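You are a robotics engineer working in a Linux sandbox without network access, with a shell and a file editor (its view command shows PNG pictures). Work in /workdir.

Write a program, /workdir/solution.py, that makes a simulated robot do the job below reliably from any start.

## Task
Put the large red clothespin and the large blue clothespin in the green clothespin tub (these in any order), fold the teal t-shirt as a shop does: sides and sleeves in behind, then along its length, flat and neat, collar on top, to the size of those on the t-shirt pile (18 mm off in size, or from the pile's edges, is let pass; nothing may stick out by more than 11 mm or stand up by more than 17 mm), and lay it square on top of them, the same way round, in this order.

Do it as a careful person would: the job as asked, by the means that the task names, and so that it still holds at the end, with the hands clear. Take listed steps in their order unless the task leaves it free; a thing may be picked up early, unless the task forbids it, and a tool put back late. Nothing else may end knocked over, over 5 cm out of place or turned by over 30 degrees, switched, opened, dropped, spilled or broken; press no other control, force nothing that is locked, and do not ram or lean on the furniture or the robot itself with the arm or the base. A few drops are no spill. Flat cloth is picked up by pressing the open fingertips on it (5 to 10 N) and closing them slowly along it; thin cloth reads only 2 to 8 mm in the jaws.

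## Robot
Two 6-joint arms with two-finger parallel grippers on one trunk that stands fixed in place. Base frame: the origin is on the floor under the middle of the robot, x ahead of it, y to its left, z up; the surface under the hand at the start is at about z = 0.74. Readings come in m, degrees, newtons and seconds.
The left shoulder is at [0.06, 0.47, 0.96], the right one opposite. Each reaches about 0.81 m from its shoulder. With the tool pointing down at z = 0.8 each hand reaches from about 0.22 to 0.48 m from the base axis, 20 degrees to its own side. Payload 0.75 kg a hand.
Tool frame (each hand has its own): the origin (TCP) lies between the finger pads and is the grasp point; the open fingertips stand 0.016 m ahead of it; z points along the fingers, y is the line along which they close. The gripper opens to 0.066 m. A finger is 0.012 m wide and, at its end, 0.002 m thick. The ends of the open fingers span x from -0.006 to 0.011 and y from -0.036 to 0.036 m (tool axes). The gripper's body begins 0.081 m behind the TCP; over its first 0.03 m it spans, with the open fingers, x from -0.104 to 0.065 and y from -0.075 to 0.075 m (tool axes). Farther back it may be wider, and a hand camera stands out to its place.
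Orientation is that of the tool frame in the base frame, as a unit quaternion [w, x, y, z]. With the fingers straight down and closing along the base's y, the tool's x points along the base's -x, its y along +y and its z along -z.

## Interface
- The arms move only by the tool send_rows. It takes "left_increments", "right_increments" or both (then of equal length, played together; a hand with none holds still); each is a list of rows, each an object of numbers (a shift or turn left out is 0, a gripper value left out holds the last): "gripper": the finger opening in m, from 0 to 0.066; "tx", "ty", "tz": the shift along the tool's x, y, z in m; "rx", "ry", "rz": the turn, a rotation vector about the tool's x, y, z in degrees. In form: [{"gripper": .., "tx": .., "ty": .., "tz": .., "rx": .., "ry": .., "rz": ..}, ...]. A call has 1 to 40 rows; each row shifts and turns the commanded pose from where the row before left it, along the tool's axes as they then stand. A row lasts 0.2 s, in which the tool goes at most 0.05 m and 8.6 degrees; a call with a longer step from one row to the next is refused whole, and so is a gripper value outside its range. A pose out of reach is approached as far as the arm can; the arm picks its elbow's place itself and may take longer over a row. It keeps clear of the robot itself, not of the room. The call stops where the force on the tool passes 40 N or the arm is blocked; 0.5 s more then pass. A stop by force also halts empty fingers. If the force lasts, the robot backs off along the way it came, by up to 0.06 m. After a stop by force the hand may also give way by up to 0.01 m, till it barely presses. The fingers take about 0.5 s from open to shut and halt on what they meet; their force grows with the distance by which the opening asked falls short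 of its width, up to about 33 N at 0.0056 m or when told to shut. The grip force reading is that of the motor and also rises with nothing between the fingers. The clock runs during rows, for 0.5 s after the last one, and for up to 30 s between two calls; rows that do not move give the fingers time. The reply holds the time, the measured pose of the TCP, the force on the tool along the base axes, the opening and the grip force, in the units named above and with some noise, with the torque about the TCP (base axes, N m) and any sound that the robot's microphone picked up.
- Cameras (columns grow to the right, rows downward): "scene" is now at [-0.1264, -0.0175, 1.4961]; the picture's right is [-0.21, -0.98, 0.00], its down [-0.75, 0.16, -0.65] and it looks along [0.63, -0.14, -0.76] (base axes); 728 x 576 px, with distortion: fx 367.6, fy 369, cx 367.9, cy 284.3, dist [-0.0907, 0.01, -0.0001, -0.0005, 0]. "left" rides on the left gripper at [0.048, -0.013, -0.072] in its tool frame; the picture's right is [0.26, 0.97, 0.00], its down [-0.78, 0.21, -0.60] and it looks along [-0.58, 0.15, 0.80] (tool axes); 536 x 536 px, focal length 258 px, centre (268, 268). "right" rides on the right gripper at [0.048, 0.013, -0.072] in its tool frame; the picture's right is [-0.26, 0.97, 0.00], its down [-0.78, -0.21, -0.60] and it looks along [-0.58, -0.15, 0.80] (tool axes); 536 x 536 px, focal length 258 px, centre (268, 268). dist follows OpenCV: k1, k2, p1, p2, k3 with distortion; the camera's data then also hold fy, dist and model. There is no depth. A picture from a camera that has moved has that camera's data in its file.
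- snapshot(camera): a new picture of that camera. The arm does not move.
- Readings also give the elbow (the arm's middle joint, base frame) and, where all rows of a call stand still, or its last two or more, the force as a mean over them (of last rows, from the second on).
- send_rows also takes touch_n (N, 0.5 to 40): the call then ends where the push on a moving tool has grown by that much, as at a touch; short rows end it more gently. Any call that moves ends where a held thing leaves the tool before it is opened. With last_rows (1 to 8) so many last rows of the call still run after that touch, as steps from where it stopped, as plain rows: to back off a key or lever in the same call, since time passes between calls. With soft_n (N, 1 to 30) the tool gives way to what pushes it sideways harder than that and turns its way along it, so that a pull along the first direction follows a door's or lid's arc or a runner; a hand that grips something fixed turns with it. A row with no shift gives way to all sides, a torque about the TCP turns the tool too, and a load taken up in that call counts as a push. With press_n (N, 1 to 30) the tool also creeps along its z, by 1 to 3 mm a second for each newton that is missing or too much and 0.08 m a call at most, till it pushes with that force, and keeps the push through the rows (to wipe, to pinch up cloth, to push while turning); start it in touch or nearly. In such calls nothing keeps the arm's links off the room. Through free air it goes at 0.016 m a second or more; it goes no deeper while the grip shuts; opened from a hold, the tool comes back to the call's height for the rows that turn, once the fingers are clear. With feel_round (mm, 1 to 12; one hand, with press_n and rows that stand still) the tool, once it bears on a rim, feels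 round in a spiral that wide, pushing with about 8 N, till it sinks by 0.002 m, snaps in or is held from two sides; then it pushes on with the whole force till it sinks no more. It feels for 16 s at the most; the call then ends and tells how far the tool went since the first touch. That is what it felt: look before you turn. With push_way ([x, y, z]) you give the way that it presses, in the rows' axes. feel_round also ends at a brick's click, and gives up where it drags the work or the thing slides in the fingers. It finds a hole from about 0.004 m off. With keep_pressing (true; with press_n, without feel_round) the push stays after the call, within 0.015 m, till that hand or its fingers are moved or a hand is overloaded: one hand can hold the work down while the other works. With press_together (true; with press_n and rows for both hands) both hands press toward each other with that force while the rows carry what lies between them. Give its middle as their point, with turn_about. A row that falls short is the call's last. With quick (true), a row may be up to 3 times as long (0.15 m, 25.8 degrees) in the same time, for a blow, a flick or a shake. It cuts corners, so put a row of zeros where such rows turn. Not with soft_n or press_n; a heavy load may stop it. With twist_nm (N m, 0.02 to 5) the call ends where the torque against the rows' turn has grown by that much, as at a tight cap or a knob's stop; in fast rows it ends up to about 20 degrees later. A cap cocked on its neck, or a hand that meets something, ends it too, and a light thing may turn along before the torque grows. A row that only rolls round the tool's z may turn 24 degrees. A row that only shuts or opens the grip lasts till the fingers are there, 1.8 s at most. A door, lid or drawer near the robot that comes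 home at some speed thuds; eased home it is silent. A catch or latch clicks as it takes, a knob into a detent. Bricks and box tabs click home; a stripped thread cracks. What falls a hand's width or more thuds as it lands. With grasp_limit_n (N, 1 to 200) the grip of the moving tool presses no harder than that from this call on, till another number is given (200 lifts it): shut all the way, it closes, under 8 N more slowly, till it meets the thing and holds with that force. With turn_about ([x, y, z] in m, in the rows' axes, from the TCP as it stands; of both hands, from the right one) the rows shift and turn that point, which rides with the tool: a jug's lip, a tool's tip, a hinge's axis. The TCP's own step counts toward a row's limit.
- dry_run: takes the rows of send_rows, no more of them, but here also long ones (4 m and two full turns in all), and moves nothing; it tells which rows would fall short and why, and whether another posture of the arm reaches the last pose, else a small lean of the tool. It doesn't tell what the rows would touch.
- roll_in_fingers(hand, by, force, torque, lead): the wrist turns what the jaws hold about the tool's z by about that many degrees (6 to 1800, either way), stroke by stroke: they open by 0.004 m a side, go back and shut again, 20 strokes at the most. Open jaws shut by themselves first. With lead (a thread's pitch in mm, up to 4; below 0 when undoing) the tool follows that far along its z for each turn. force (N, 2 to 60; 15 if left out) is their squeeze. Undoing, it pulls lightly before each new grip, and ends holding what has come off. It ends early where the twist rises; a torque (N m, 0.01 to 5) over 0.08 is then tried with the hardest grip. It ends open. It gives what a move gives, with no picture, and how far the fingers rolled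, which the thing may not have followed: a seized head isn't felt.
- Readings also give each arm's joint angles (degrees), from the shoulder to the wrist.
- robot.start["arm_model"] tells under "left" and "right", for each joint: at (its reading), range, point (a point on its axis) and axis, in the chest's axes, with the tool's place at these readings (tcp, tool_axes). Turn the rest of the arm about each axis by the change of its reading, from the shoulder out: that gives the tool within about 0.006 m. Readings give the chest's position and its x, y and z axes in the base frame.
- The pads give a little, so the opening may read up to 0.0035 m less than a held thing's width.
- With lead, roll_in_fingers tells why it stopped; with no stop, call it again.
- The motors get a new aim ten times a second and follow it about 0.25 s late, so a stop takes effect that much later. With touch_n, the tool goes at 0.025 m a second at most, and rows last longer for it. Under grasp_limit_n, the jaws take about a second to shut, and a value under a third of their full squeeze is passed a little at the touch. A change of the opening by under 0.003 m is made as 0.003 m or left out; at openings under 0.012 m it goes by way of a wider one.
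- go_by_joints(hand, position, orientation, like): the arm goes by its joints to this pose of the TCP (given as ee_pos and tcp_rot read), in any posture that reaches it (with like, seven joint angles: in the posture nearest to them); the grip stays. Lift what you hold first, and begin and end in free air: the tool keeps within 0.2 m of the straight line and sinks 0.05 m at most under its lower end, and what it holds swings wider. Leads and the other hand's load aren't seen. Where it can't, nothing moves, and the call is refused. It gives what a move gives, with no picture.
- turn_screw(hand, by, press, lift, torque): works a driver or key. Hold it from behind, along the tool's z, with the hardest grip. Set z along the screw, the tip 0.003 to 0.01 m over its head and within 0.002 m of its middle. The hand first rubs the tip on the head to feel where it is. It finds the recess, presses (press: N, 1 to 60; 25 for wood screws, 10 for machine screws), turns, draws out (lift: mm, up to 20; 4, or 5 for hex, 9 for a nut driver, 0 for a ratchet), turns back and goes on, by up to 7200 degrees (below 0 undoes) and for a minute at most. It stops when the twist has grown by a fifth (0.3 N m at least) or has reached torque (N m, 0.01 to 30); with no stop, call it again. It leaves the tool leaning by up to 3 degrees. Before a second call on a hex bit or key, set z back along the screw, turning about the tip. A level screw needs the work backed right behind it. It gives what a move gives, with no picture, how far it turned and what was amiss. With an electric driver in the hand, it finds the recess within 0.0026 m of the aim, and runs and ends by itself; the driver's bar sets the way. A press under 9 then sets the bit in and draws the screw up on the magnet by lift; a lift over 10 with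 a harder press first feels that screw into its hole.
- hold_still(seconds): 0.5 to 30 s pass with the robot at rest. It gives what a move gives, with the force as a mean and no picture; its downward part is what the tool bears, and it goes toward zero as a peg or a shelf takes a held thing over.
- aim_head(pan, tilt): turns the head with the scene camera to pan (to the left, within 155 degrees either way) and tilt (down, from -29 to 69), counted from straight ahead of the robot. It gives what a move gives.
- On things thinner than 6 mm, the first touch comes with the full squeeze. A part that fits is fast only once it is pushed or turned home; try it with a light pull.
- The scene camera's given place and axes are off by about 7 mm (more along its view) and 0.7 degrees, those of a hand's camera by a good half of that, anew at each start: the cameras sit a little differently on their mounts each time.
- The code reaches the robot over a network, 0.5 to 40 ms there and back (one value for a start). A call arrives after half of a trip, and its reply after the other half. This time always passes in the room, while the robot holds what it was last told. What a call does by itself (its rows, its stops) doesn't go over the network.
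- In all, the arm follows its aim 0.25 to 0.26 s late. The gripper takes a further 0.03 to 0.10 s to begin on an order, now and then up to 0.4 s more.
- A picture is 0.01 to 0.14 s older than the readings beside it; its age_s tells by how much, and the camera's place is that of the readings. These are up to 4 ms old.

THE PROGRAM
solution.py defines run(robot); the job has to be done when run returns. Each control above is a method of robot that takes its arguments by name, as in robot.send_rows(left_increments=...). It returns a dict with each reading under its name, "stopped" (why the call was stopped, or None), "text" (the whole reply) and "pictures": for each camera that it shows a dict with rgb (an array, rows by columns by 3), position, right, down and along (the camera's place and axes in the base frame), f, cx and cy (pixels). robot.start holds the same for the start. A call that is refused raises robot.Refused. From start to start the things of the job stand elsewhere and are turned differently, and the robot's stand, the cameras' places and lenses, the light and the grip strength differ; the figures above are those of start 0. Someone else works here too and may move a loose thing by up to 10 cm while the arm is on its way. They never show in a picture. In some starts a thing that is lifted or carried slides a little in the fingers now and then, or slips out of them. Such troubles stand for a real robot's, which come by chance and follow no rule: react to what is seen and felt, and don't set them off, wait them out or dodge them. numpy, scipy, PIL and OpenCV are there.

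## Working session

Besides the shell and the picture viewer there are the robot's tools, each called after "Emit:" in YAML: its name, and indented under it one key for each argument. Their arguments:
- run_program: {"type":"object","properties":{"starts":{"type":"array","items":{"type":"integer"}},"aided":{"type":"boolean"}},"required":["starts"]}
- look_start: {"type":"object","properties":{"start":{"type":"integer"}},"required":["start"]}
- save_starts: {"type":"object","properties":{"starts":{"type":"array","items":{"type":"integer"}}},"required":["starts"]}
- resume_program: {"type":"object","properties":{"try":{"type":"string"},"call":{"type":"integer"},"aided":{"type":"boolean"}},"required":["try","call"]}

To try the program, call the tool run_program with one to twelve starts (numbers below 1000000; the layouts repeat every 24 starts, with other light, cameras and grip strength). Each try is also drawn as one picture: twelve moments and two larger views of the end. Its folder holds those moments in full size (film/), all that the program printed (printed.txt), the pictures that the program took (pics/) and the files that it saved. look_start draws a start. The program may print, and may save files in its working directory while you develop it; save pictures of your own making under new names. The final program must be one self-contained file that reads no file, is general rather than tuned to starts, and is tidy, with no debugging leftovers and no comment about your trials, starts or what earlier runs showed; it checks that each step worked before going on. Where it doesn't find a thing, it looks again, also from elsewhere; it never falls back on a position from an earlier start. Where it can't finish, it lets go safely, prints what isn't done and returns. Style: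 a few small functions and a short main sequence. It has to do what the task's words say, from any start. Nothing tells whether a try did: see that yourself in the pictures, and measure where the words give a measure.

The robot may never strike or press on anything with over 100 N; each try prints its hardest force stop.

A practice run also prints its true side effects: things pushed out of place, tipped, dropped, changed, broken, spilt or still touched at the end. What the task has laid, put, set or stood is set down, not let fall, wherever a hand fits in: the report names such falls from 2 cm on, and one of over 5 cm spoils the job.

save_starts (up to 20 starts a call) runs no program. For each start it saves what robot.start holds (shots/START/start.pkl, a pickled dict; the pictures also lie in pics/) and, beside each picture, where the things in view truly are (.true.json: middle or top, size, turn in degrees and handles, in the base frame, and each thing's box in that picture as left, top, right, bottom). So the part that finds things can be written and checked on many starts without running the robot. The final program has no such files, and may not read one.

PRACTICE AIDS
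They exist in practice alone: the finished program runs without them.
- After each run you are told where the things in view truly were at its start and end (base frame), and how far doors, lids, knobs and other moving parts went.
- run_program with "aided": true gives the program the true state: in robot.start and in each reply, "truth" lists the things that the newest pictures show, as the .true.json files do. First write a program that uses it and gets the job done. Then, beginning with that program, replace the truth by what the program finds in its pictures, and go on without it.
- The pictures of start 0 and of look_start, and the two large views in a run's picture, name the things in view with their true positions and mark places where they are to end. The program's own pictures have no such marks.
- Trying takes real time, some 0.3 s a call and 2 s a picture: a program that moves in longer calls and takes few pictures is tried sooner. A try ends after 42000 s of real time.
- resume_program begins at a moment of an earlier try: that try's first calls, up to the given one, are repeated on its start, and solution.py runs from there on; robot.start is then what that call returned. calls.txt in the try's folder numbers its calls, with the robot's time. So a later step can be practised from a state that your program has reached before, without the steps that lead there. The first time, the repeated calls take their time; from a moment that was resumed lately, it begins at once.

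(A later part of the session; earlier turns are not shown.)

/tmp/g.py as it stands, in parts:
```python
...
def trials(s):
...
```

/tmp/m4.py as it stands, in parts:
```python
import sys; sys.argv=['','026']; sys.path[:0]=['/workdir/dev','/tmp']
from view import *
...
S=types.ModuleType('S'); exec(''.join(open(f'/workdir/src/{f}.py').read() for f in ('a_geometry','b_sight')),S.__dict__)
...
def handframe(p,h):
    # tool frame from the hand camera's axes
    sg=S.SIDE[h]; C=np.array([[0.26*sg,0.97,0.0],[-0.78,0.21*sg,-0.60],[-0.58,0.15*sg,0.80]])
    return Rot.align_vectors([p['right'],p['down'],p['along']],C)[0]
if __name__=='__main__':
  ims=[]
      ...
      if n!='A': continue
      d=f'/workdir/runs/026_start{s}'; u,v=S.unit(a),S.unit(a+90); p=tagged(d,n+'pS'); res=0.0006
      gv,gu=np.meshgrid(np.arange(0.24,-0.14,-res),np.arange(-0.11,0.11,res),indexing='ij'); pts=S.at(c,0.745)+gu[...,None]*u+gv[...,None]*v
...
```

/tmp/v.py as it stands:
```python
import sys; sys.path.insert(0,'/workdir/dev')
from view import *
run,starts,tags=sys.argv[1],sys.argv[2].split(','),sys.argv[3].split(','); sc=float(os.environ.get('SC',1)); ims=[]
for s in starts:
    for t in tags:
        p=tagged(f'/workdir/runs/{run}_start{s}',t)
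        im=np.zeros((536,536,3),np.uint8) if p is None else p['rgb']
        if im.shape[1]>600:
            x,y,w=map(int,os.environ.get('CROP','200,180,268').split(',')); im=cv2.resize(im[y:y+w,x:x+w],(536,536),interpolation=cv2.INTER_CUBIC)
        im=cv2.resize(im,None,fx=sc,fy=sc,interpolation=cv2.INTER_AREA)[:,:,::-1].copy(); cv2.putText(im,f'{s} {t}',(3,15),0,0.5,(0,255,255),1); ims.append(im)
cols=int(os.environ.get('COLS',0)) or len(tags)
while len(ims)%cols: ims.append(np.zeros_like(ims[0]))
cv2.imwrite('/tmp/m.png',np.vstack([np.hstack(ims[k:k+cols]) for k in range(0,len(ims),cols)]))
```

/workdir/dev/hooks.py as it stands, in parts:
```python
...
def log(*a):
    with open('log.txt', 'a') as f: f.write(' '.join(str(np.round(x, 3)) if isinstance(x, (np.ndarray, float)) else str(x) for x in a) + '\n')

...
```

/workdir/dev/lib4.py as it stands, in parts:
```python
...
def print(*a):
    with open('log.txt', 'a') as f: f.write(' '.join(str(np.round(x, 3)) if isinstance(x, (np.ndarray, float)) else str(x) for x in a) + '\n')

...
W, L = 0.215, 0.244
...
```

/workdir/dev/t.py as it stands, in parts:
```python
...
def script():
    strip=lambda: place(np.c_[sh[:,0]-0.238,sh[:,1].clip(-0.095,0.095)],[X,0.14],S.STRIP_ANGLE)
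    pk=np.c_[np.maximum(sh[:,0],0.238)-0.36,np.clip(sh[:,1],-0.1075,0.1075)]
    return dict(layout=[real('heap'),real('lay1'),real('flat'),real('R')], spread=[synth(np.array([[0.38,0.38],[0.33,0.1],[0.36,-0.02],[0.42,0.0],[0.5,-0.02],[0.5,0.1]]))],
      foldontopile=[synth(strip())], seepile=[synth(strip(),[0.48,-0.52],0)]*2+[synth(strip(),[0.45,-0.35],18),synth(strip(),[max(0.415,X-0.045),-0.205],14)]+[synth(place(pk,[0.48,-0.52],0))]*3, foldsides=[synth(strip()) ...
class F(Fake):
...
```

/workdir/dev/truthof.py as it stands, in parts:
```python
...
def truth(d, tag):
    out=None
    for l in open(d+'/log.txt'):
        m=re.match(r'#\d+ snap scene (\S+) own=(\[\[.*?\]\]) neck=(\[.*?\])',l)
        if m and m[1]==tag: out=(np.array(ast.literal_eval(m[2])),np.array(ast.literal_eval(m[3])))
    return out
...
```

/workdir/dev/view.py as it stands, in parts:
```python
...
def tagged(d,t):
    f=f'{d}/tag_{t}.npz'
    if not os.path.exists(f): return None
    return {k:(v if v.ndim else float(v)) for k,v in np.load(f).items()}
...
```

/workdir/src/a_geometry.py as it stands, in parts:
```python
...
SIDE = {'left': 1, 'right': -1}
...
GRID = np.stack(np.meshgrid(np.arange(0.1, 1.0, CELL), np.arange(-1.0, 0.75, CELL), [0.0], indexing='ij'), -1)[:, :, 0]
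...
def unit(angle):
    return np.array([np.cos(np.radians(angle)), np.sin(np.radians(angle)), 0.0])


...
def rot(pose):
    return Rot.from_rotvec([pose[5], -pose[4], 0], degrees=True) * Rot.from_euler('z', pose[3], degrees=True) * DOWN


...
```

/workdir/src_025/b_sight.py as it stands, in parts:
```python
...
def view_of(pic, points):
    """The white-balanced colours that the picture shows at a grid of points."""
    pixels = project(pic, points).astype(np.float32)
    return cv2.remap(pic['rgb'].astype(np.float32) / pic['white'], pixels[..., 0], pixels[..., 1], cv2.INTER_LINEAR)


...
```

View /tmp/m.png

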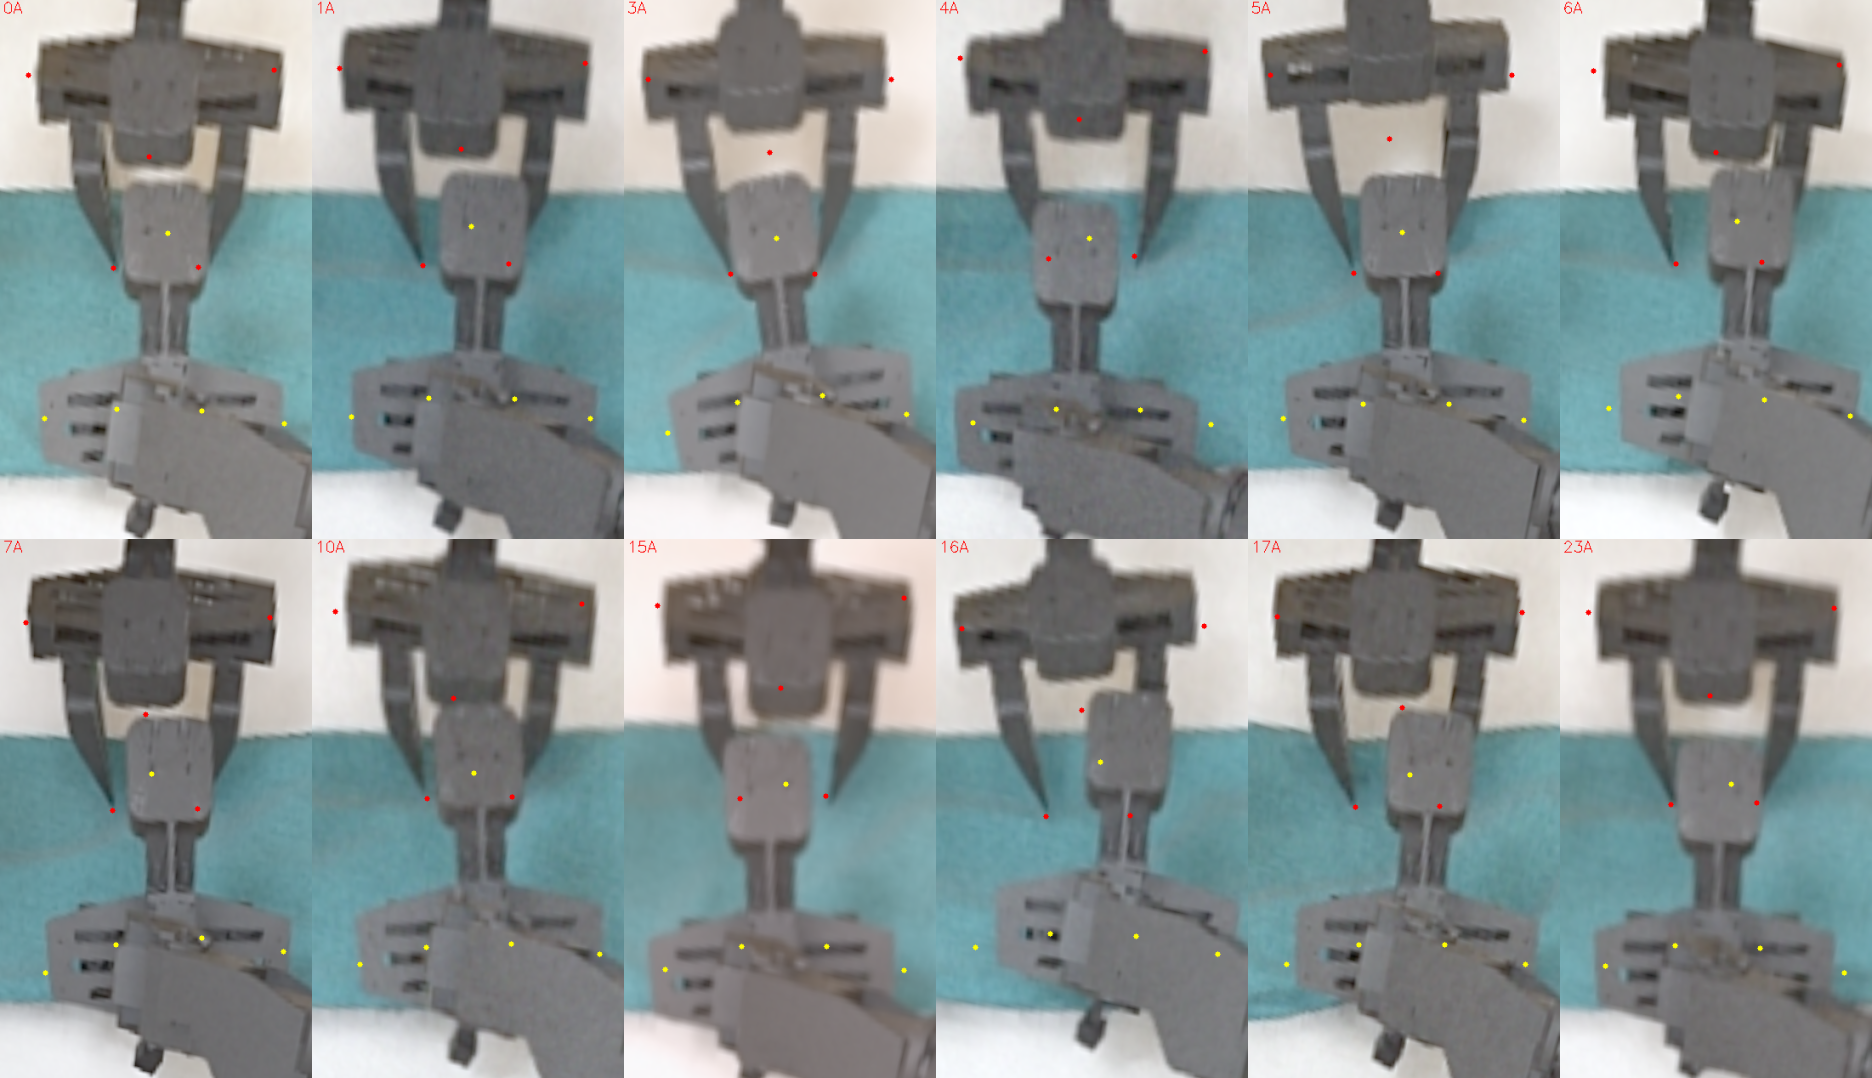

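```bash
cd /workdir && grep -v '!!\|PILE\|STAGE' runs/026_start16/log.txt | cut -c1-150 | sed -n 1,400p | grep -n 'snap\|>>' | awk '{print $1,$2,$3,$4}' | tr '\n' ';' | cut -c1-5000; echo; ls runs/026_start16/pics | head; cat runs/026_start16/pics/$(ls runs/026_start16/pics | grep left | grep json | head -3 | tail -1)
```

```text
3:#3 snap scene init0;6:#5 snap scene seepile0;8:>> stow_pin [{'left': 0.57,;9:#7 snap scene find0;12:#8 snap scene find1;15:#10 snap left takepinL0;18:#12 snap left takepinL1;22:#15 snap scene overtub0;25:#17 snap left stowpinL0;28:>> stow_pin [{'left': 0.57,;29:#19 snap scene find2;32:#20 snap scene find3;35:#22 snap left takepinL2;38:#24 snap left takepinL3;42:#27 snap scene overtub1;45:#29 snap left stowpinL1;48:#31 snap scene find4;50:>> carry_tub [{'left': 0.57,;51:#32 snap scene find5;54:#34 snap scene overtub2;60:#39 snap scene find6;62:#40 snap scene layout0;64:>> spread [{'left': 0.57,;65:>> pinch ['pic', {'left':;67:#42 snap left spreadL0;72:#45 snap scene taketrailing0;73:>> pinch ['pic', {'right':;75:#47 snap right taketrailingR0;85:#52 snap scene layout1;87:>> lay_by_hem [{'left': 0.57,;88:>> pinch ['pic', {'left':;91:#54 snap left laybyhemL0;93:#55 snap right laybyhemR0;104:#60 snap scene layout2;106:>> lay_by_side [{'left': 0.57,;107:>> pinch ['pic', {'left':;110:#62 snap left laybysideL0;112:#63 snap right laybysideR0;125:#69 snap scene layout3;129:>> fold_sides [{'left': 0.57,;132:>> pinch ['pic', {'left':;135:#71 snap left takefarfoldL0;137:#72 snap right takefarfoldR0;150:#79 snap scene foldsides0;156:#82 snap scene As;162:#84 snap left AhL;163:#85 snap right AhR;166:#87 snap left ApL;167:#88 snap right ApR;168:#89 snap scene ApS;171:#91 snap left AmL;172:#92 snap right AmR;173:#93 snap scene AmS;176:#95 snap left AcL;177:#96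 snap right AcR;178:#97 snap scene AcS;181:#99 snap left AuL;182:#100 snap right AuR;183:#101 snap scene AuS;190:#105 snap scene Ar;191:>> pinch ['pic', {'left':;193:#107 snap left takefarfoldL1;198:>> pinch ['pic', {'right':;200:#111 snap right takefarfoldR1;214:#120 snap scene foldsides1;220:#123 snap scene foldsides2;226:#126 snap scene Bs;232:#128 snap left BhL;233:#129 snap right BhR;236:#131 snap left BpL;237:#132 snap right BpR;238:#133 snap scene BpS;241:#135 snap left BmL;242:#136 snap right BmR;243:#137 snap scene BmS;246:#139 snap left BcL;247:#140 snap right BcR;248:#141 snap scene BcS;251:#143 snap left BuL;252:#144 snap right BuR;253:#145 snap scene BuS;260:#149 snap scene Br;261:>> pinch ['pic', {'left':;263:#151 snap left takefarfoldL2;268:>> pinch ['pic', {'right':;270:#155 snap right takefarfoldR2;284:#164 snap scene foldsides3;290:#167 snap scene Cs;293:>> put_down [] ;298:#170 snap scene layout4;300:>> turn_over [{'left': 0.57,;301:>> pinch ['pic', {'left':;304:#172 snap left turnoverL0;306:#173 snap right turnoverR0;317:#178 snap scene layout5;319:>> turn_over [{'left': 0.57,;320:>> pinch ['pic', {'left':;323:#180 snap left turnoverL1;325:#181 snap right turnoverR1;331:>> put_down [] ;338:#186 snap scene layout6;340:>> turn_over [{'left': 0.57,;341:>> pinch ['pic', {'left':;344:#188 snap left turnoverL2;346:#189 snap right turnoverR2;352:>> put_down [] ;359:#194 snap scene layout7;361:>> spread [{'left': 0.57,;362:>> pinch ['pic', {'left':;364:#196 snap left spreadL1;369:#199 snap scene taketrailing1;370:>> pinch ['pic', {'right':;372:#201 snap right taketrailingR1;380:#207 snap scene taketrailing2;381:>> pinch ['pic', {'left':;383:#209 snap left taketrailingL0;393:#214 snap scene layout8;395:>> turn_over [{'left': 0.57,;396:>> pinch ['pic', {'left':;399:#216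 snap left turnoverL3;

000_left.json
000_left.png
000_right.json
000_right.png
000_scene.json
000_scene.png
003_scene.json
003_scene.png
005_scene.json
005_scene.png
{"position": [0.2773, 0.133, 0.8706], "right": [0.7091, 0.7052, -0.0026], "down": [0.5642, -0.5651, 0.6019], "along": [0.423, -0.4283, -0.7985], "f": 258.0, "cx": 268.0, "cy": 268.0, "age_s": 0.041}
```

```bash
cd /workdir && export OMP_NUM_THREADS=1 OPENBLAS_NUM_THREADS=1 && cat > /tmp/fit.py <<'EOF'
import sys; sys.argv=['','026']; sys.path[:0]=['/workdir/dev','/tmp']
from m4 import *
from scipy.optimize import minimize
import itertools,re
def classes(rgb):
    h,s,v=cv2.split(cv2.cvtColor(cv2.GaussianBlur(rgb.astype(np.float32),(0,0),0.8),cv2.COLOR_RGB2HSV))
    teal=(h>162)&(h<203)&(s>0.22)&(v>0.08); white=(v>0.3)&(s<=0.22); other=(s>0.3)&(v>0.25)&~teal
    return np.stack([teal,white,other],-1).astype(np.float32)
def tcp_of(p,h):
    R=handframe(p,h); return p['position']-R.apply([0.048,-0.013*S.SIDE[h],-0.072]),R
def fit(scene,p,h,z=0.746,full=False):
    M=classes(S.view_of(scene,S.GRID+S.UP*z)); M[0]=M[-1]=M[:,0]=M[:,-1]=[0,0,1]; 
    C=classes(p['rgb']/p['white'])[2::4,2::4]; ok=C.sum(2)>0; r,c=np.nonzero(ok); C=C[ok]
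    rays=((c*4+2-p['cx'])/p['f'])[:,None]*p['right']+((r*4+2-p['cy'])/p['f'])[:,None]*p['down']+p['along']; T,R0=tcp_of(p,h); T=T+R0.apply(S.FINGERTIPS)
    def score(q,M):
        R=Rot.from_rotvec(q[:3],degrees=True); o=T+R.apply(p['position']-T)+(q[3:]/1000 if len(q)>3 else 0); d=R.apply(rays)
        x=o[:2]+d[:,:2]*((o[2]-z)/np.maximum(-d[:,2],1e-3))[:,None]; g=((x-S.GRID[0,0,:2])/S.CELL).astype(np.float32)
        return (cv2.remap(M,g[None,:,1].clip(-9,2000),g[None,:,0].clip(-9,2000),cv2.INTER_LINEAR,borderMode=cv2.BORDER_REPLICATE)[0]*C).sum()/len(C)
    M2=cv2.GaussianBlur(M,(0,0),1.0)
    q=np.array(max(itertools.product(range(-9,10,3),repeat=3),key=lambda q:score(np.array(q,float),M2)),float)
    if full: q=np.r_[q,0,0,0]
    cost=lambda q:-score(q,M2)+1e-5*(q[:3]**2).sum()+1e-4*(q[3:]**2).sum()
    o=minimize(cost,q,method='Nelder-Mead',options=dict(initial_simplex=q+np.r_[[np.zeros(len(q))],np.eye(len(q))*2],xatol=0.05,fatol=1e-5))
    return o.x,-o.fun,R0
if __name__=='__main__':
  out={}
  for s in (0,1,3,4,5,6,7,10,15,16,17,23):
    d=f'/workdir/runs/026_start{s}'; L=open(d+'/log.txt').read()
    for n,a,c,st,tr in g.trials(s):
        tag=re.findall(r'snap scene (\S+)',L[:L.index(f'TRIAL {n}')]); tag=n+'s' if n!='F' else [t for t in tag if t.startswith('foldontopile')][-1]
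        scene=tagged(d,tag); F=np.array([S.unit(a),S.unit(a+90),S.UP]); txt=f'{s:2} {n}'
        for k in 'hp':
          for h in S.HANDS:
            q,sc,R0=fit(scene,tagged(d,n+k+h[0].upper()),h); out[s,n,k,h]=F@q; txt+=f' | {k}{h[0]} {np.round(F@q,1)} {sc:.2f}'
        print(txt,flush=True)
  pickle.dump(out,open('/tmp/rot.pkl','wb'))
EOF
time python3 /tmp/fit.py
```

```text
 0 A | hl [ 5.1 -3.6  4.9] 0.87 | hr [ 0.4 -1.1 -1.5] 0.91 | pl [ 4.2 -2.7 -0.5] 0.78 | pr [ 1.4 -1.2 -1.8] 0.91
 1 A | hl [ 7.3 -2.1 -2.7] 0.87 | hr [-1.2  1.1 -0.5] 0.86 | pl [ 1.1  0.4 -5.2] 0.86 | pr [2.1 1.8 2.8] 0.85
 1 F | hl [ 4.2 -2.1  0.3] 0.89 | hr [-0.8  2.2  4.8] 0.85 | pl [ 2.8 -1.9 -0.3] 0.87 | pr [4.2 5.2 6.1] 0.85
 3 A | hl [-0.1 -4.3  4.3] 0.83 | hr [-0.9 -2.2  3.1] 0.93 | pl [-1.1 -3.6 -2. ] 0.79 | pr [-0.3 -2.2  4.8] 0.96
 3 B | hl [ 0.4 -4.9 -1. ] 0.84 | hr [-2.4 -3.2  2.5] 0.95 | pl [-0.2 -4.7 -0.6] 0.77 | pr [ 0.1 -2.5  9.5] 0.95
 3 C | hl [-0.3 -5.9 10.2] 0.79 | hr [-1.2 -3.6  1.7] 0.95 | pl [ 0.  -5.5  9.4] 0.75 | pr [ 0.4 -3.2  4.2] 0.96
 3 D | hl [ 0.8 -6.1  8.8] 0.79 | hr [-2.8 -2.4  3.4] 0.95 | pl [ 0.1 -5.8  9.7] 0.76 | pr [ 0.6 -3.   4.2] 0.97
 3 F | hl [ 0.4 -6.2  6.6] 0.81 | hr [-2.1 -3.7  2.9] 0.95 | pl [-0.1 -7.5 10.8] 0.76 | pr [ 0.2 -2.8  5.9] 0.97
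 4 A | hl [4.8 0.7 3.5] 0.86 | hr [ 3.4  0.4 -1.5] 0.93 | pl [ 2.6  0.2 -3.7] 0.82 | pr [ 1.9 -0.3 -7.4] 0.91
 4 B | hl [ 8.6 -5.5  3.4] 0.89 | hr [ 2.8 -0.  -2.1] 0.91 | pl [ 6.   1.9 -7.2] 0.88 | pr [-1.2 -2.6 -9.6] 0.91
 4 C | hl [ 8.3 -4.5  2.1] 0.90 | hr [ 3.5  0.2 -0.8] 0.92 | pl [ 5.3 -3.1 -0.8] 0.86 | pr [ 1.6 -1.2 -4.3] 0.93
 5 A | hl [-4.7 -2.3  7.8] 0.88 | hr [-0.7 -2.2 -0.8] 0.92 | pl [-4.4 -2.7 10. ] 0.88 | pr [ 2.2 -1.8  0.7] 0.93
 5 B | hl [-2.9 -3.3  7.5] 0.87 | hr [-1.  -2.3 -0.7] 0.91 | pl [-1.8 -3.9  9.8] 0.84 | pr [ 2.9 -0.9  1.5] 0.91
 5 F | hl [-4.3 -2.3  7.3] 0.86 | hr [-0.5 -2.2 -0.1] 0.90 | pl [-4.8 -2.6  6.9] 0.86 | pr [4.  0.6 2.8] 0.91
 6 A | hl [3.1 0.9 4.4] 0.90 | hr [-1.  -0.4 -4.8] 0.90 | pl [3.  2.2 1. ] 0.89 | pr [3.7 1.3 0.6] 0.88
 6 B | hl [ 3.7 -0.5  6.2] 0.88 | hr [-1.2 -0.6 -3.1] 0.89 | pl [1.5 1.6 4.8] 0.85 | pr [ 8.8 -1.7 -3.6] 0.85
 6 C | hl [3.  1.9 2.5] 0.90 | hr [-1.3 -1.  -4.6] 0.89 | pl [ 3.   3.9 -0.6] 0.88 | pr [3.2 0.1 0.7] 0.88
 6 D | hl [3.3 0.4 3.9] 0.88 | hr [-1.7 -1.2 -5. ] 0.88 | pl [3.  0.7 5.6] 0.85 | pr [ 5.4 -1.5 -1.7] 0.88
 6 F | hl [ 3.8 -3.6  3.2] 0.88 | hr [-0.6 -1.3 -0.1] 0.89 | pl [3.3 5.2 0.8] 0.88 | pr [ 2.6 -1.7 -0.2] 0.89
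 7 A | hl [ 5.1 -6.7  5.9] 0.84 | hr [-1.   1.1 -3.5] 0.93 | pl [ 0.8 -3.3  3.2] 0.82 | pr [-0.6 -0.7 -3.2] 0.92
 7 B | hl [ 3.7 -6.8  6.2] 0.85 | hr [-1.6  0.7 -4. ] 0.93 | pl [ 1.  -1.9 -0.5] 0.84 | pr [ 0.   0.1 -1.7] 0.91
10 A | hl [11.6  3.7 -9.3] 0.84 | hr [ 0.5 -1.6 -2.1] 0.92 | pl [  7.4   6.3 -11.6] 0.82 | pr [-1.2 -3.7 -4.3] 0.92
10 B | hl [9.8 1.  2.6] 0.86 | hr [-0.  -1.9 -1.8] 0.93 | pl [ 6.7  5.3 -6.6] 0.86 | pr [ 1.1 -0.9  0.5] 0.91
10 C | hl [10.1  0.5 -1.5] 0.88 | hr [ 0.4 -1.3 -2.6] 0.96 | pl [ 7.1  6.  -8.4] 0.86 | pr [-0.6 -2.3 -1.9] 0.98
10 D | hl [ 9.8  2.  -2.8] 0.89 | hr [-0.6 -2.1 -3.2] 0.97 | pl [ 7.1  5.8 -6.9] 0.88 | pr [ 0.8 -1.2 -0.9] 0.97
10 F | hl [ 9.5  1.5 -0.9] 0.88 | hr [-0.5 -1.9 -2.2] 0.96 | pl [ 6.7  6.6 -6.2] 0.88 | pr [ 0.7 -2.  -1.9] 0.98
15 A | hl [7.9 0.4 0.1] 0.90 | hr [-1.2 -0.1  2.2] 0.87 | pl [6.9 1.4 0.9] 0.85 | pr [-0.7  1.7  6. ] 0.88
15 B | hl [7.4 0.9 1.9] 0.92 | hr [-0.2  0.3  4.4] 0.86 | pl [6.5 2.6 1.9] 0.88 | pr [2.3 0.8 6. ] 0.88
15 C | hl [7.2 2.1 0.1] 0.90 | hr [-1.4 -1.  -1.1] 0.85 | pl [ 7.3  2.4 -0.7] 0.88 | pr [1.3 0.6 5.6] 0.89
15 F | hl [5.8 1.5 2.2] 0.89 | hr [-0.4 -0.9  4.9] 0.85 | pl [7.1 2.8 3.1] 0.86 | pr [0.7 0.4 5.8] 0.87
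16 A | hl [-3.7 -4.6  6.9] 0.88 | hr [-2.8 -0.6 -3.4] 0.91 | pl [-2.1 -6.4  7. ] 0.84 | pr [-2.2  0.  -8.5] 0.91
16 B | hl [-4.6 -4.3  6.2] 0.88 | hr [-2.7  0.  -4. ] 0.91 | pl [-0.4 -4.9 12.2] 0.86 | pr [ 4.5  4.2 -1.6] 0.87
16 F | hl [-3.7 -5.2 11.4] 0.85 | hr [-2.6 -0.4 -1.1] 0.91 | pl [-4.1 -5.2  2.2] 0.84 | pr [-2.3 -0.1 -4.9] 0.92
17 A | hl [ 6.3 -3.8 -2.4] 0.88 | hr [-1.6  1.5 -5.1] 0.90 | pl [-1.  -2.2 -5.2] 0.84 | pr [-0.7  0.3 -3.2] 0.91
17 B | hl [ 5.7 -4.3 -4.2] 0.88 | hr [-1.8  1.1 -3. ] 0.91 | pl [-0.2 -3.  -5.6] 0.84 | pr [-1.1  0.1 -3.7] 0.92
23 A | hl [ 7.4 -4.2  0.4] 0.88 | hr [ 0.7 -1.5 -1.5] 0.90 | pl [ 3.1 -0.6 -2.6] 0.85 | pr [-0.7 -2.5 -5.4] 0.91
23 F | hl [ 6.4 -2.3  3.6] 0.87 | hr [-0.  -1.  -5.5] 0.87 | pl [ 5.8  2.8 -5.4] 0.86 | pr [-1.1 -2.  -5.2] 0.90
real	0m19.391s
user	0m17.551s
sys	0m2.028s
```

```bash
cd /workdir && cat > /tmp/g3.py <<'EOF'
import sys; sys.argv=['', '026']; sys.path.insert(0,'/tmp')
from g import *
for s in (0,1,3,4,5,6,7,10,15,16,17,23):
    for n,a,c,st,tr in trials(s):
        if n in 'AF': print(s,n,round(a,1),np.round(tr['h']).astype(int).tolist(),'w',st['c']['left']['w'],st['c']['right']['w'],st['u']['left']['w'],st['u']['right']['w'],'Fz',st['p']['left']['F'][2],st['p']['right']['F'][2],'tipz',st['p']['left']['tip'][2],st['p']['right']['tip'][2],st['c']['left']['tip'][2],st['c']['right']['tip'][2])
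EOF
python3 /tmp/g3.py; SC=0.6 COLS=6 python3 /tmp/v.py 026 16,5,15,1 FmL,FcL,FuL,FmR,FcR,FuR
```

```text
0 A -77.8 [[-248, 42], [-247, -30], [86, 48], [127, -52], [220, -5]] w 0.0065 0.0058 0.0062 0.005 Fz 14.4 9.4 tipz 749.2 746.5 748.7 745.4
1 A -77.4 [[-252, 51], [-243, -10], [113, 71], [102, -44], [222, 0]] w 0.0067 0.0077 0.0065 0.0072 Fz 16.6 8.9 tipz 748.2 750.2 748.3 749.6
1 F -77.3 [[-254, 48], [-249, -20], [106, 84], [106, -46], [220, -1]] w 0.0065 0.0055 0.0062 0.0055 Fz 12.8 11.9 tipz 749.7 749.1 749.6 748.8
3 A -77.2 [[-230, 32], [-252, -50], [93, 53], [153, -46], [224, -12]] w 0.0084 0.0063 0.0078 0.0062 Fz 13.2 11.1 tipz 743.5 752.0 742.9 750.9
3 F -77.7 [[-236, 29], [-251, -89], [80, 62], [151, -59], [222, 1]] w 0.0064 0.0083 0.006 0.0077 Fz 14.2 8.1 tipz 743.4 751.7 742.4 750.8
4 A -79.3 [[-251, 48], [-239, -33], [93, 72], [118, -49], [226, 6]] w 0.0066 0.0056 0.0064 0.0056 Fz 18.7 6.9 tipz 752.3 742.7 752.1 742.2
5 A -77.9 [[-233, 47], [-247, -16], [118, 82], [131, -62], [225, 1]] w 0.0066 0.0059 0.0064 0.0053 Fz 9.2 10.1 tipz 741.2 749.3 741.2 749.3
5 F -78.1 [[-253, 39], [-249, -15], [108, 82], [126, -71], [224, -1]] w 0.0062 0.0064 0.0062 0.0062 Fz 9.6 9.6 tipz 741.6 749.7 740.9 749.1
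6 A -76.7 [[-236, 33], [-237, -22], [98, 58], [140, -40], [224, -7]] w 0.0049 0.0084 0.0046 0.0076 Fz 13.1 10.3 tipz 748.4 753.0 747.0 752.4
6 F -77.6 [[-247, 48], [-252, -41], [81, 74], [138, -52], [215, -6]] w 0.0046 0.0057 0.0046 0.0057 Fz 14.6 12.1 tipz 747.0 753.8 745.6 752.9
7 A -78.8 [[-251, 27], [-243, -11], [95, 59], [132, -59], [221, -2]] w 0.0067 0.0081 0.0065 0.0073 Fz 10.3 8.8 tipz 743.9 748.6 744.2 747.7
10 A -79.8 [[-254, 52], [-239, -15], [111, 64], [124, -61], [225, 4]] w 0.0071 0.0068 0.0065 0.0065 Fz 18.0 8.1 tipz 751.0 748.6 749.9 747.6
10 F -80.6 [[-269, 78], [-237, 0], [132, 77], [108, -56], [218, 12]] w 0.0068 0.0065 0.0065 0.0065 Fz 15.4 7.8 tipz 751.5 747.7 750.1 747.8
15 A -76.6 [[-240, 40], [-247, -35], [101, 22], [140, -61], [221, -12]] w 0.0072 0.0068 0.0068 0.0065 Fz 17.3 8.2 tipz 751.4 746.4 751.3 746.2
15 F -78.8 [[-250, 49], [-246, -62], [92, 47], [126, -51], [219, -3]] w 0.0076 0.0068 0.0065 0.0068 Fz 17.9 9.9 tipz 751.1 747.4 751.0 747.0
16 A -77.8 [[-248, 42], [-241, -52], [85, 30], [136, -54], [224, 10]] w 0.0064 0.0058 0.0064 0.0052 Fz 9.8 11.0 tipz 741.2 754.5 739.9 752.7
16 F -78.2 [[-240, 37], [-256, -30], [93, 65], [141, -55], [222, -10]] w 0.0072 0.0067 0.007 0.0061 Fz 11.0 10.8 tipz 741.1 753.2 740.0 752.5
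17 A -74.1 [[-233, 138], [-215, -50], [91, 39], [117, -44], [212, -9]] w 0.0047 0.0065 0.0047 0.0062 Fz 12.1 7.3 tipz 744.7 748.5 744.3 747.5
23 A -78.7 [[-247, 46], [-244, -40], [92, 42], [126, -61], [221, 0]] w 0.0072 0.0064 0.0067 0.0061 Fz 14.7 9.7 tipz 747.8 747.4 747.8 746.4
23 F -77.8 [[-246, 32], [-245, -38], [116, 66], [136, -58], [225, -8]] w 0.0067 0.0075 0.0064 0.0072 Fz 17.8 8.5 tipz 746.9 747.1 746.7 746.6
```

View /tmp/m.png

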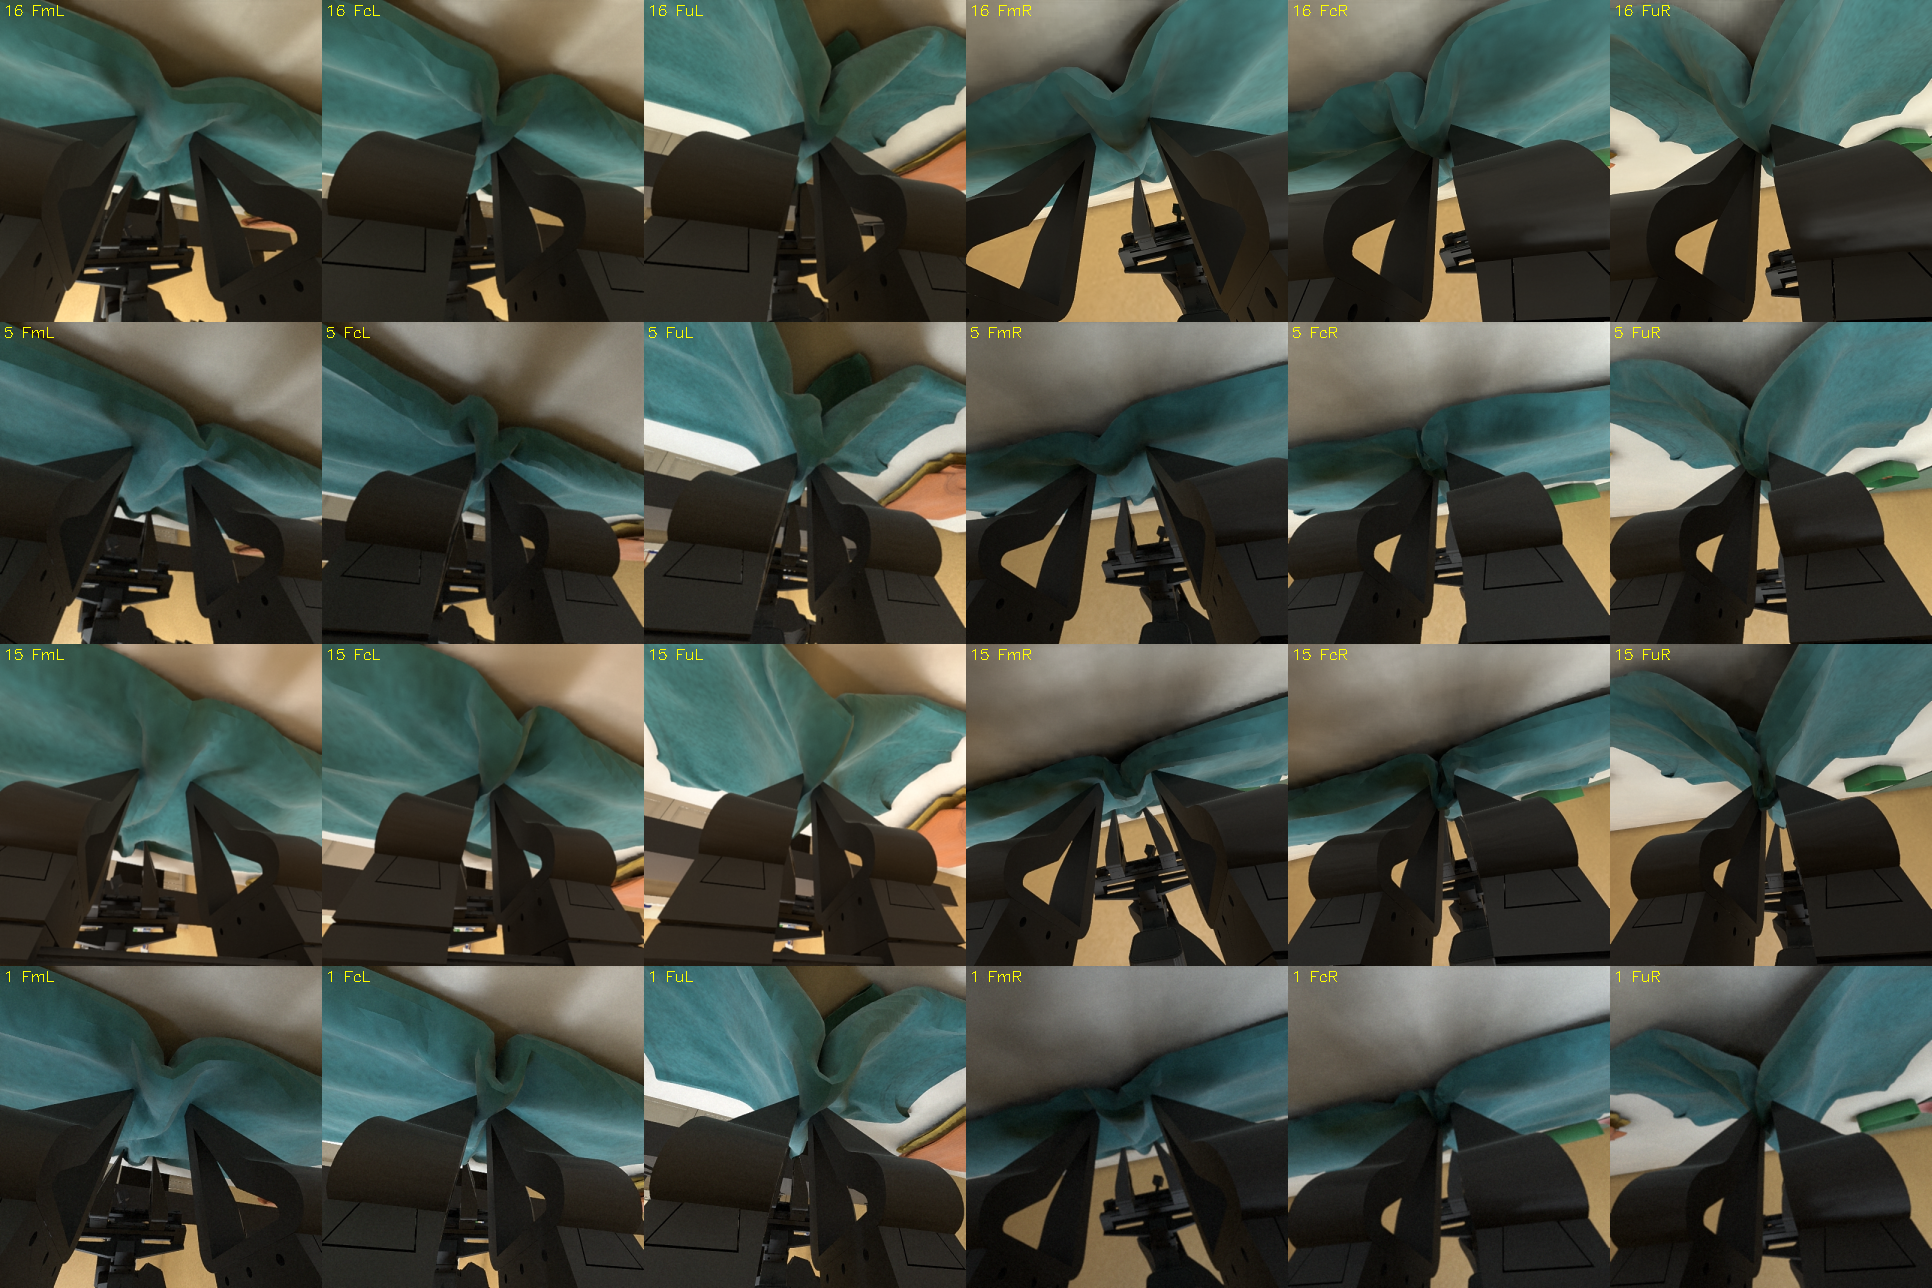

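```bash
cd /workdir && for r in 020 021 022 023 024 025; do echo $r; ls runs | grep ^$r | tr '\n' ' '; echo; d=$(ls -d runs/${r}_start* | sed -n 2p); sed -n '/>> lay_on_pile/,$p' $d/log.txt | grep snap | grep -v PILE | awk '{print $4}' | tr '\n' ' '; echo; done; sed -n '/>> lay_on_pile/,$p' runs/025_start16/log.txt | grep -v '!!\|PILE' | cut -c1-260 | head -60
```

```text
020
020_start0 020_start1 020_start10 020_start15 020_start16 020_start17 020_start23 020_start3 020_start4 020_start5 020_start6 020_start7 

021
021_start11 021_start12 021_start13 021_start14 021_start18 021_start19 021_start2 021_start20 021_start21 021_start6 021_start8 021_start9 

022
022_start11 022_start15 022_start19 022_start20 022_start21 022_start22 022_start3 022_start6 

023
023_start0 023_start1 023_start10 023_start15 023_start16 023_start17 023_start23 023_start3 023_start4 023_start5 023_start6 023_start7 

024
024_start0 024_start1 024_start10 024_start15 024_start16 024_start17 024_start23 024_start3 024_start4 024_start5 024_start6 024_start7 

025
025_start0 025_start1 025_start10 025_start15 025_start16 025_start17 025_start23 025_start3 025_start4 025_start5 025_start6 025_start7 
layonpile0 layonpile1 pulled end0 sideL0 sideR0 pat0 pat1 end1 sideL1 sideR1 seepile4 seepile5 find7 overtub3 find8 
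>> lay_on_pile [['[..]', -77.137, [0.409, 0.125, 0.0]], [[0.412, -0.214, 0.0], 14.381]]
>> take_middle [-77.137, [0.409, 0.125, 0.0]]
#89 t=180.2 r=937 l [0.456 0.14  0.789] [-166  -31   -8] err=[1 0 3] F=[-9.8, 5.1, 3.2] w=0.0597
#89 t=180.2 r=937 r [0.358 0.108 0.786] [13 37  8] err=[ 1 -2  0] F=[-4.1, -14.9, 3.6] w=0.06
#90 t=182.9 r=974 l [0.457 0.135 0.754] [-167  -31   -8] err=[ 3 -5  9] F=[5.4, -1.8, 8.1] w=0.0072
#90 t=182.9 r=974 r [0.362 0.117 0.766] [13 39 10] err=[ 6  7 18] F=[3.4, 7.2, 8.1] w=0.0078
#91 t=187.8 r=1055 l [ 0.455 -0.009  1.068] [-97  25 -45] err=[-4 -6 -3] F=[3.7, -3.9, 2.4] w=0.0064
#91 t=187.8 r=1055 r [ 0.462 -0.112  1.069] [109  14  55] err=[-8  5 -1] F=[-6.4, -1.0, -1.3] w=0.0064
#92 t=193.6 r=1151 l [ 0.308 -0.184  0.826] [-81  22 -40] err=[ 3 -2  4] F=[-1.1, 5.6, 3.3] w=0.0061
#92 t=193.6 r=1151 r [ 0.332 -0.287  0.822] [110  -2  48] err=[-1  4  1] F=[4.8, 2.5, -5.0] w=0.0061
#93 snap scene layonpile0 own=[[0.524, -0.099, 0.775], [0.553, -0.179, 0.781], [0.421, -0.183, 0.79], [0.463, -0.267, 0.802]] neck=[0.532, -0.226, 0.793] open=0.27 top=0.832  [ 0.018 -0.003  0.   ]
   edges lay_on_pile [[-108, 126], [-105, 123]]
#94 t=195.9 r=1193 l [ 0.442 -0.155  0.982] [-92  33 -48] err=[ -8  -6 -19] F=[1.7, -6.1, -3.2] w=0.0061
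#94 t=195.9 r=1193 r [ 0.473 -0.258  0.996] [123   1  65] err=[-7  6 -3] F=[-8.7, 2.9, -0.8] w=0.0061
#95 t=201.2 r=1290 l [ 0.312 -0.188  0.825] [-81  22 -39] err=[4 0 3] F=[-1.7, 10.1, 2.3] w=0.0049
#95 t=201.2 r=1290 r [ 0.335 -0.292  0.821] [111  -2  49] err=[0 5 0] F=[5.5, 2.3, -4.8] w=0.0061
#96 snap scene layonpile1 own=[[0.524, -0.099, 0.774], [0.555, -0.188, 0.773], [0.423, -0.189, 0.791], [0.476, -0.253, 0.804]] neck=[0.535, -0.23, 0.793] open=0.28 top=0.83  [ 0.018 -0.003  0.   ]
   edges lay_on_pile [[-108, 124], [-103, 125]]
#97 t=203.5 r=1336 l [ 0.445 -0.161  0.989] [-92  33 -48] err=[ -6  -6 -11] F=[-3.6, 3.6, -1.6] w=0.0049
#97 t=203.5 r=1336 r [ 0.474 -0.265  0.998] [123   1  65] err=[-7  5 -2] F=[-8.0, 1.0, -1.5] w=0.0061
#98 t=208.8 r=1438 l [ 0.314 -0.196  0.826] [-81  22 -39] err=[ 5 -1  4] F=[-2.3, 11.1, 3.6] w=0.0046
#98 t=208.8 r=1438 r [ 0.336 -0.299  0.822] [110  -2  49] err=[-1  5  1] F=[6.0, 1.5, -5.1] w=0.0052
#99 snap scene layonpile2 own=[[0.526, -0.108, 0.777], [0.558, -0.196, 0.781], [0.427, -0.199, 0.79], [0.498, -0.222, 0.794]] neck=[0.534, -0.234, 0.793] open=0.27 top=0.83  [ 0.018 -0.003  0.   ]
   edges lay_on_pile [[-101, 113], [-93, 114]]
   edges lay_on_pile [[-72, 129], [-72, 121], [-72, 107]]
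#100 t=210.1 r=1467 l [ 0.293 -0.201  0.82 ] [-81  23 -39] err=[10 -2  4] F=[4.5, -7.4, 1.7] w=0.0046
#100 t=210.1 r=1467 r [ 0.315 -0.305  0.817] [110  -4  48] err=[-1  8  0] F=[3.7, 3.6, -5.1] w=0.0052
HANG {'asides': {'left': 0.041, 'right': -0.039}, 'outs': {'left': 32.0, 'right': 38.0}, 'roll': 22, 'wider': 0.013}
#101 snap scene pulled own=[[0.512, -0.108, 0.789], [0.543, -0.208, 0.79], [0.409, -0.206, 0.79], [0.478, -0.23, 0.793]] neck=[0.514, -0.243, 0.795] open=0.28 top=0.824  [ 0.018 -0.003  0.   ]
PACKET pulled R [ -75 -103 -105 -103  -96] L [  8  32  46 114 113] near [ 33  27 -92 -95 -91] far [120 107 122 127  84]
#102 t=217.1 r=1606 l [ 0.278 -0.175  0.832] [-81  22 -37] err=[  6   3 -16] F=[4.2, -13.1, -4.2] w=0.0299
#102 t=217.1 r=1606 r [ 0.315 -0.334  0.845] [109  -4  48] err=[-4  5 -2] F=[-1.1, 0.5, -5.1] w=0.0299
#103 t=221.2 r=1615 l [0.326 0.496 0.996] [ 0  0 -1] err=[-4 -4 -4] F=[-4.1, -1.9, -3.0] w=0.0299
#103 t=221.2 r=1615 r [ 0.328 -0.497  0.993] [ 1 -1  1] err=[-2  3 -7] F=[-0.7, 0.1, -3.7] w=0.0299
#104 snap scene end0 own=[[0.512, -0.108, 0.789], [0.543, -0.209, 0.791], [0.409, -0.205, 0.79], [0.478, -0.231, 0.793]] neck=[0.514, -0.243, 0.794] open=0.3 top=0.816 [[0.288, -0.15, 0.801], [0.321, -0.341, 0.803], [0.531, -0.297, 0.779], [0.497, -0.08, 0.782
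PACKET end0 R [-111 -106 -104 -102  -95] L [ 88 102 107 114 114] near [-100 -106 -113 -110 -109] far [120 107 122 127  83]
#105 t=225.2 r=1619 l [0.339 0.075 0.785] [-75   7 -27] err=[ 2 -2  7] F=[0.6, -0.2, 3.9] w=0.0638
#105 t=225.2 r=1619 r [ 0.488 -0.5    0.78 ] [105  -7  28] err=[1 5 2] F=[1.3, -0.7, 2.7] w=0.066
#106 snap left sideL0 
#107 snap right sideR0 
#108 t=229.2 r=1623 l [0.327 0.497 0.993] [ 0 -1 -1] err=[-3 -3 -7] F=[-1.1, -0.8, -4.1] w=0.0638
#108 t=229.2 r=1623 r [ 0.332 -0.5    0.998] [0 0 1] err=[ 2  0 -2] F=[6.2, -2.3, 1.2] w=0.066
#109 t=235.7 r=1676 r [ 0.329 -0.235  0.846] [15 -1  0] err=[-5 -1 -5] F=[-0.5, 0.1, -4.9] w=0.066
#110 t=236.6 r=1678 r [ 0.326 -0.279  0.92 ] [14  0  0] err=[ 0  3 -1] F=[5.5, 4.9, -0.6] w=0.066
#111 snap scene pat0 own=[[0.512, -0.108, 0.789], [0.543, -0.209, 0.791], [0.409, -0.205, 0.79], [0.478, -0.231, 0.793]] neck=[0.514, -0.244, 0.794] open=0.3 top=0.814  [ 0.018 -0.003  0.   ]
#112 t=245.2 r=1738 r [ 0.401 -0.13   0.845] [105  -1   0] err=[57 18 -6] F=[8.6, 6.2, -1.6] w=0.066
#113 t=247.3 r=1757 r [ 0.341 -0.152  0.844] [105  -1  -1] err=[-3 -3 -7] F=[0.3, -0.4, -4.0] w=0.066
#114 t=248.7 r=1759 r [ 0.384 -0.302  0.918] [104   0   0] err=[ 0  1 -3] F=[6.4, 3.7, -1.3] w=0.066
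#115 snap scene pat1 own=[[0.512, -0.108, 0.789], [0.542, -0.21, 0.791], [0.41, -0.206, 0.79], [0.477, -0.232, 0.792]] neck=[0.512, -0.246, 0.794] open=0.3 top=0.812  [ 0.018 -0.003  0.   ]
#116 t=254.9 r=1802 r [ 0.426 -0.209  0.841] [15 -1 -1] err=[ -5   0 -10] F=[0.0, 0.1, -4.3] w=0.066
#117 t=256.0 r=1804 r [ 0.376 -0.224  0.918] [14  0  0] err=[ 2  0 -3] F=[6.2, 4.8, -0.6] w=0.066
#118 t=258.3 r=1806 r [ 0.332 -0.5    0.998] [0 0 1] err=[ 2  0 -2] F=[6.3, 0.4, 1.6] w=0.066
#119 snap scene end1 own=[[0.512, -0.108, 0.789], [0.542, -0.21, 0.791], [0.409, -0.205, 0.79], [0.478, -0.232, 0.792]] neck=[0.512, -0.246, 0.794] open=0.3 top=0.812 [[0.285, -0.151, 0.796], [0.316, -0.346, 0.787], [0.529, -0.3, 0.779], [0.497, -0.08, 0.782]]
PACKET end1 R [-107 -106 -105 -101  -97] L [ 96 104 107 114 114] near [-108 -114 -121 -120 -119] far [121 105 122 127  81]
#120 t=262.3 r=1809 l [0.342 0.074 0.785] [-75   7 -28] err=[ 4 -2  7] F=[0.7, -0.8, 3.4] w=0.0638
#120 t=262.3 r=1809 r [ 0.489 -0.5    0.781] [105  -7  28] err=[2 5 3] F=[0.7, 0.3, 2.6] w=0.066
#121 snap left sideL1 
#122 snap right sideR1 
#123 t=266.2 r=1813 l [0.326 0.496 0.993] [ 0 -1 -1] err=[-4 -4 -7] F=[-0.8, -0.7, -5.0] w=0.0638
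#123 t=266.2 r=1813 r [ 0.332 -0.5    0.998] [0 0 1] err=[ 2  0 -2] F=[4.5, -2.1, 1.9] w=0.066
```

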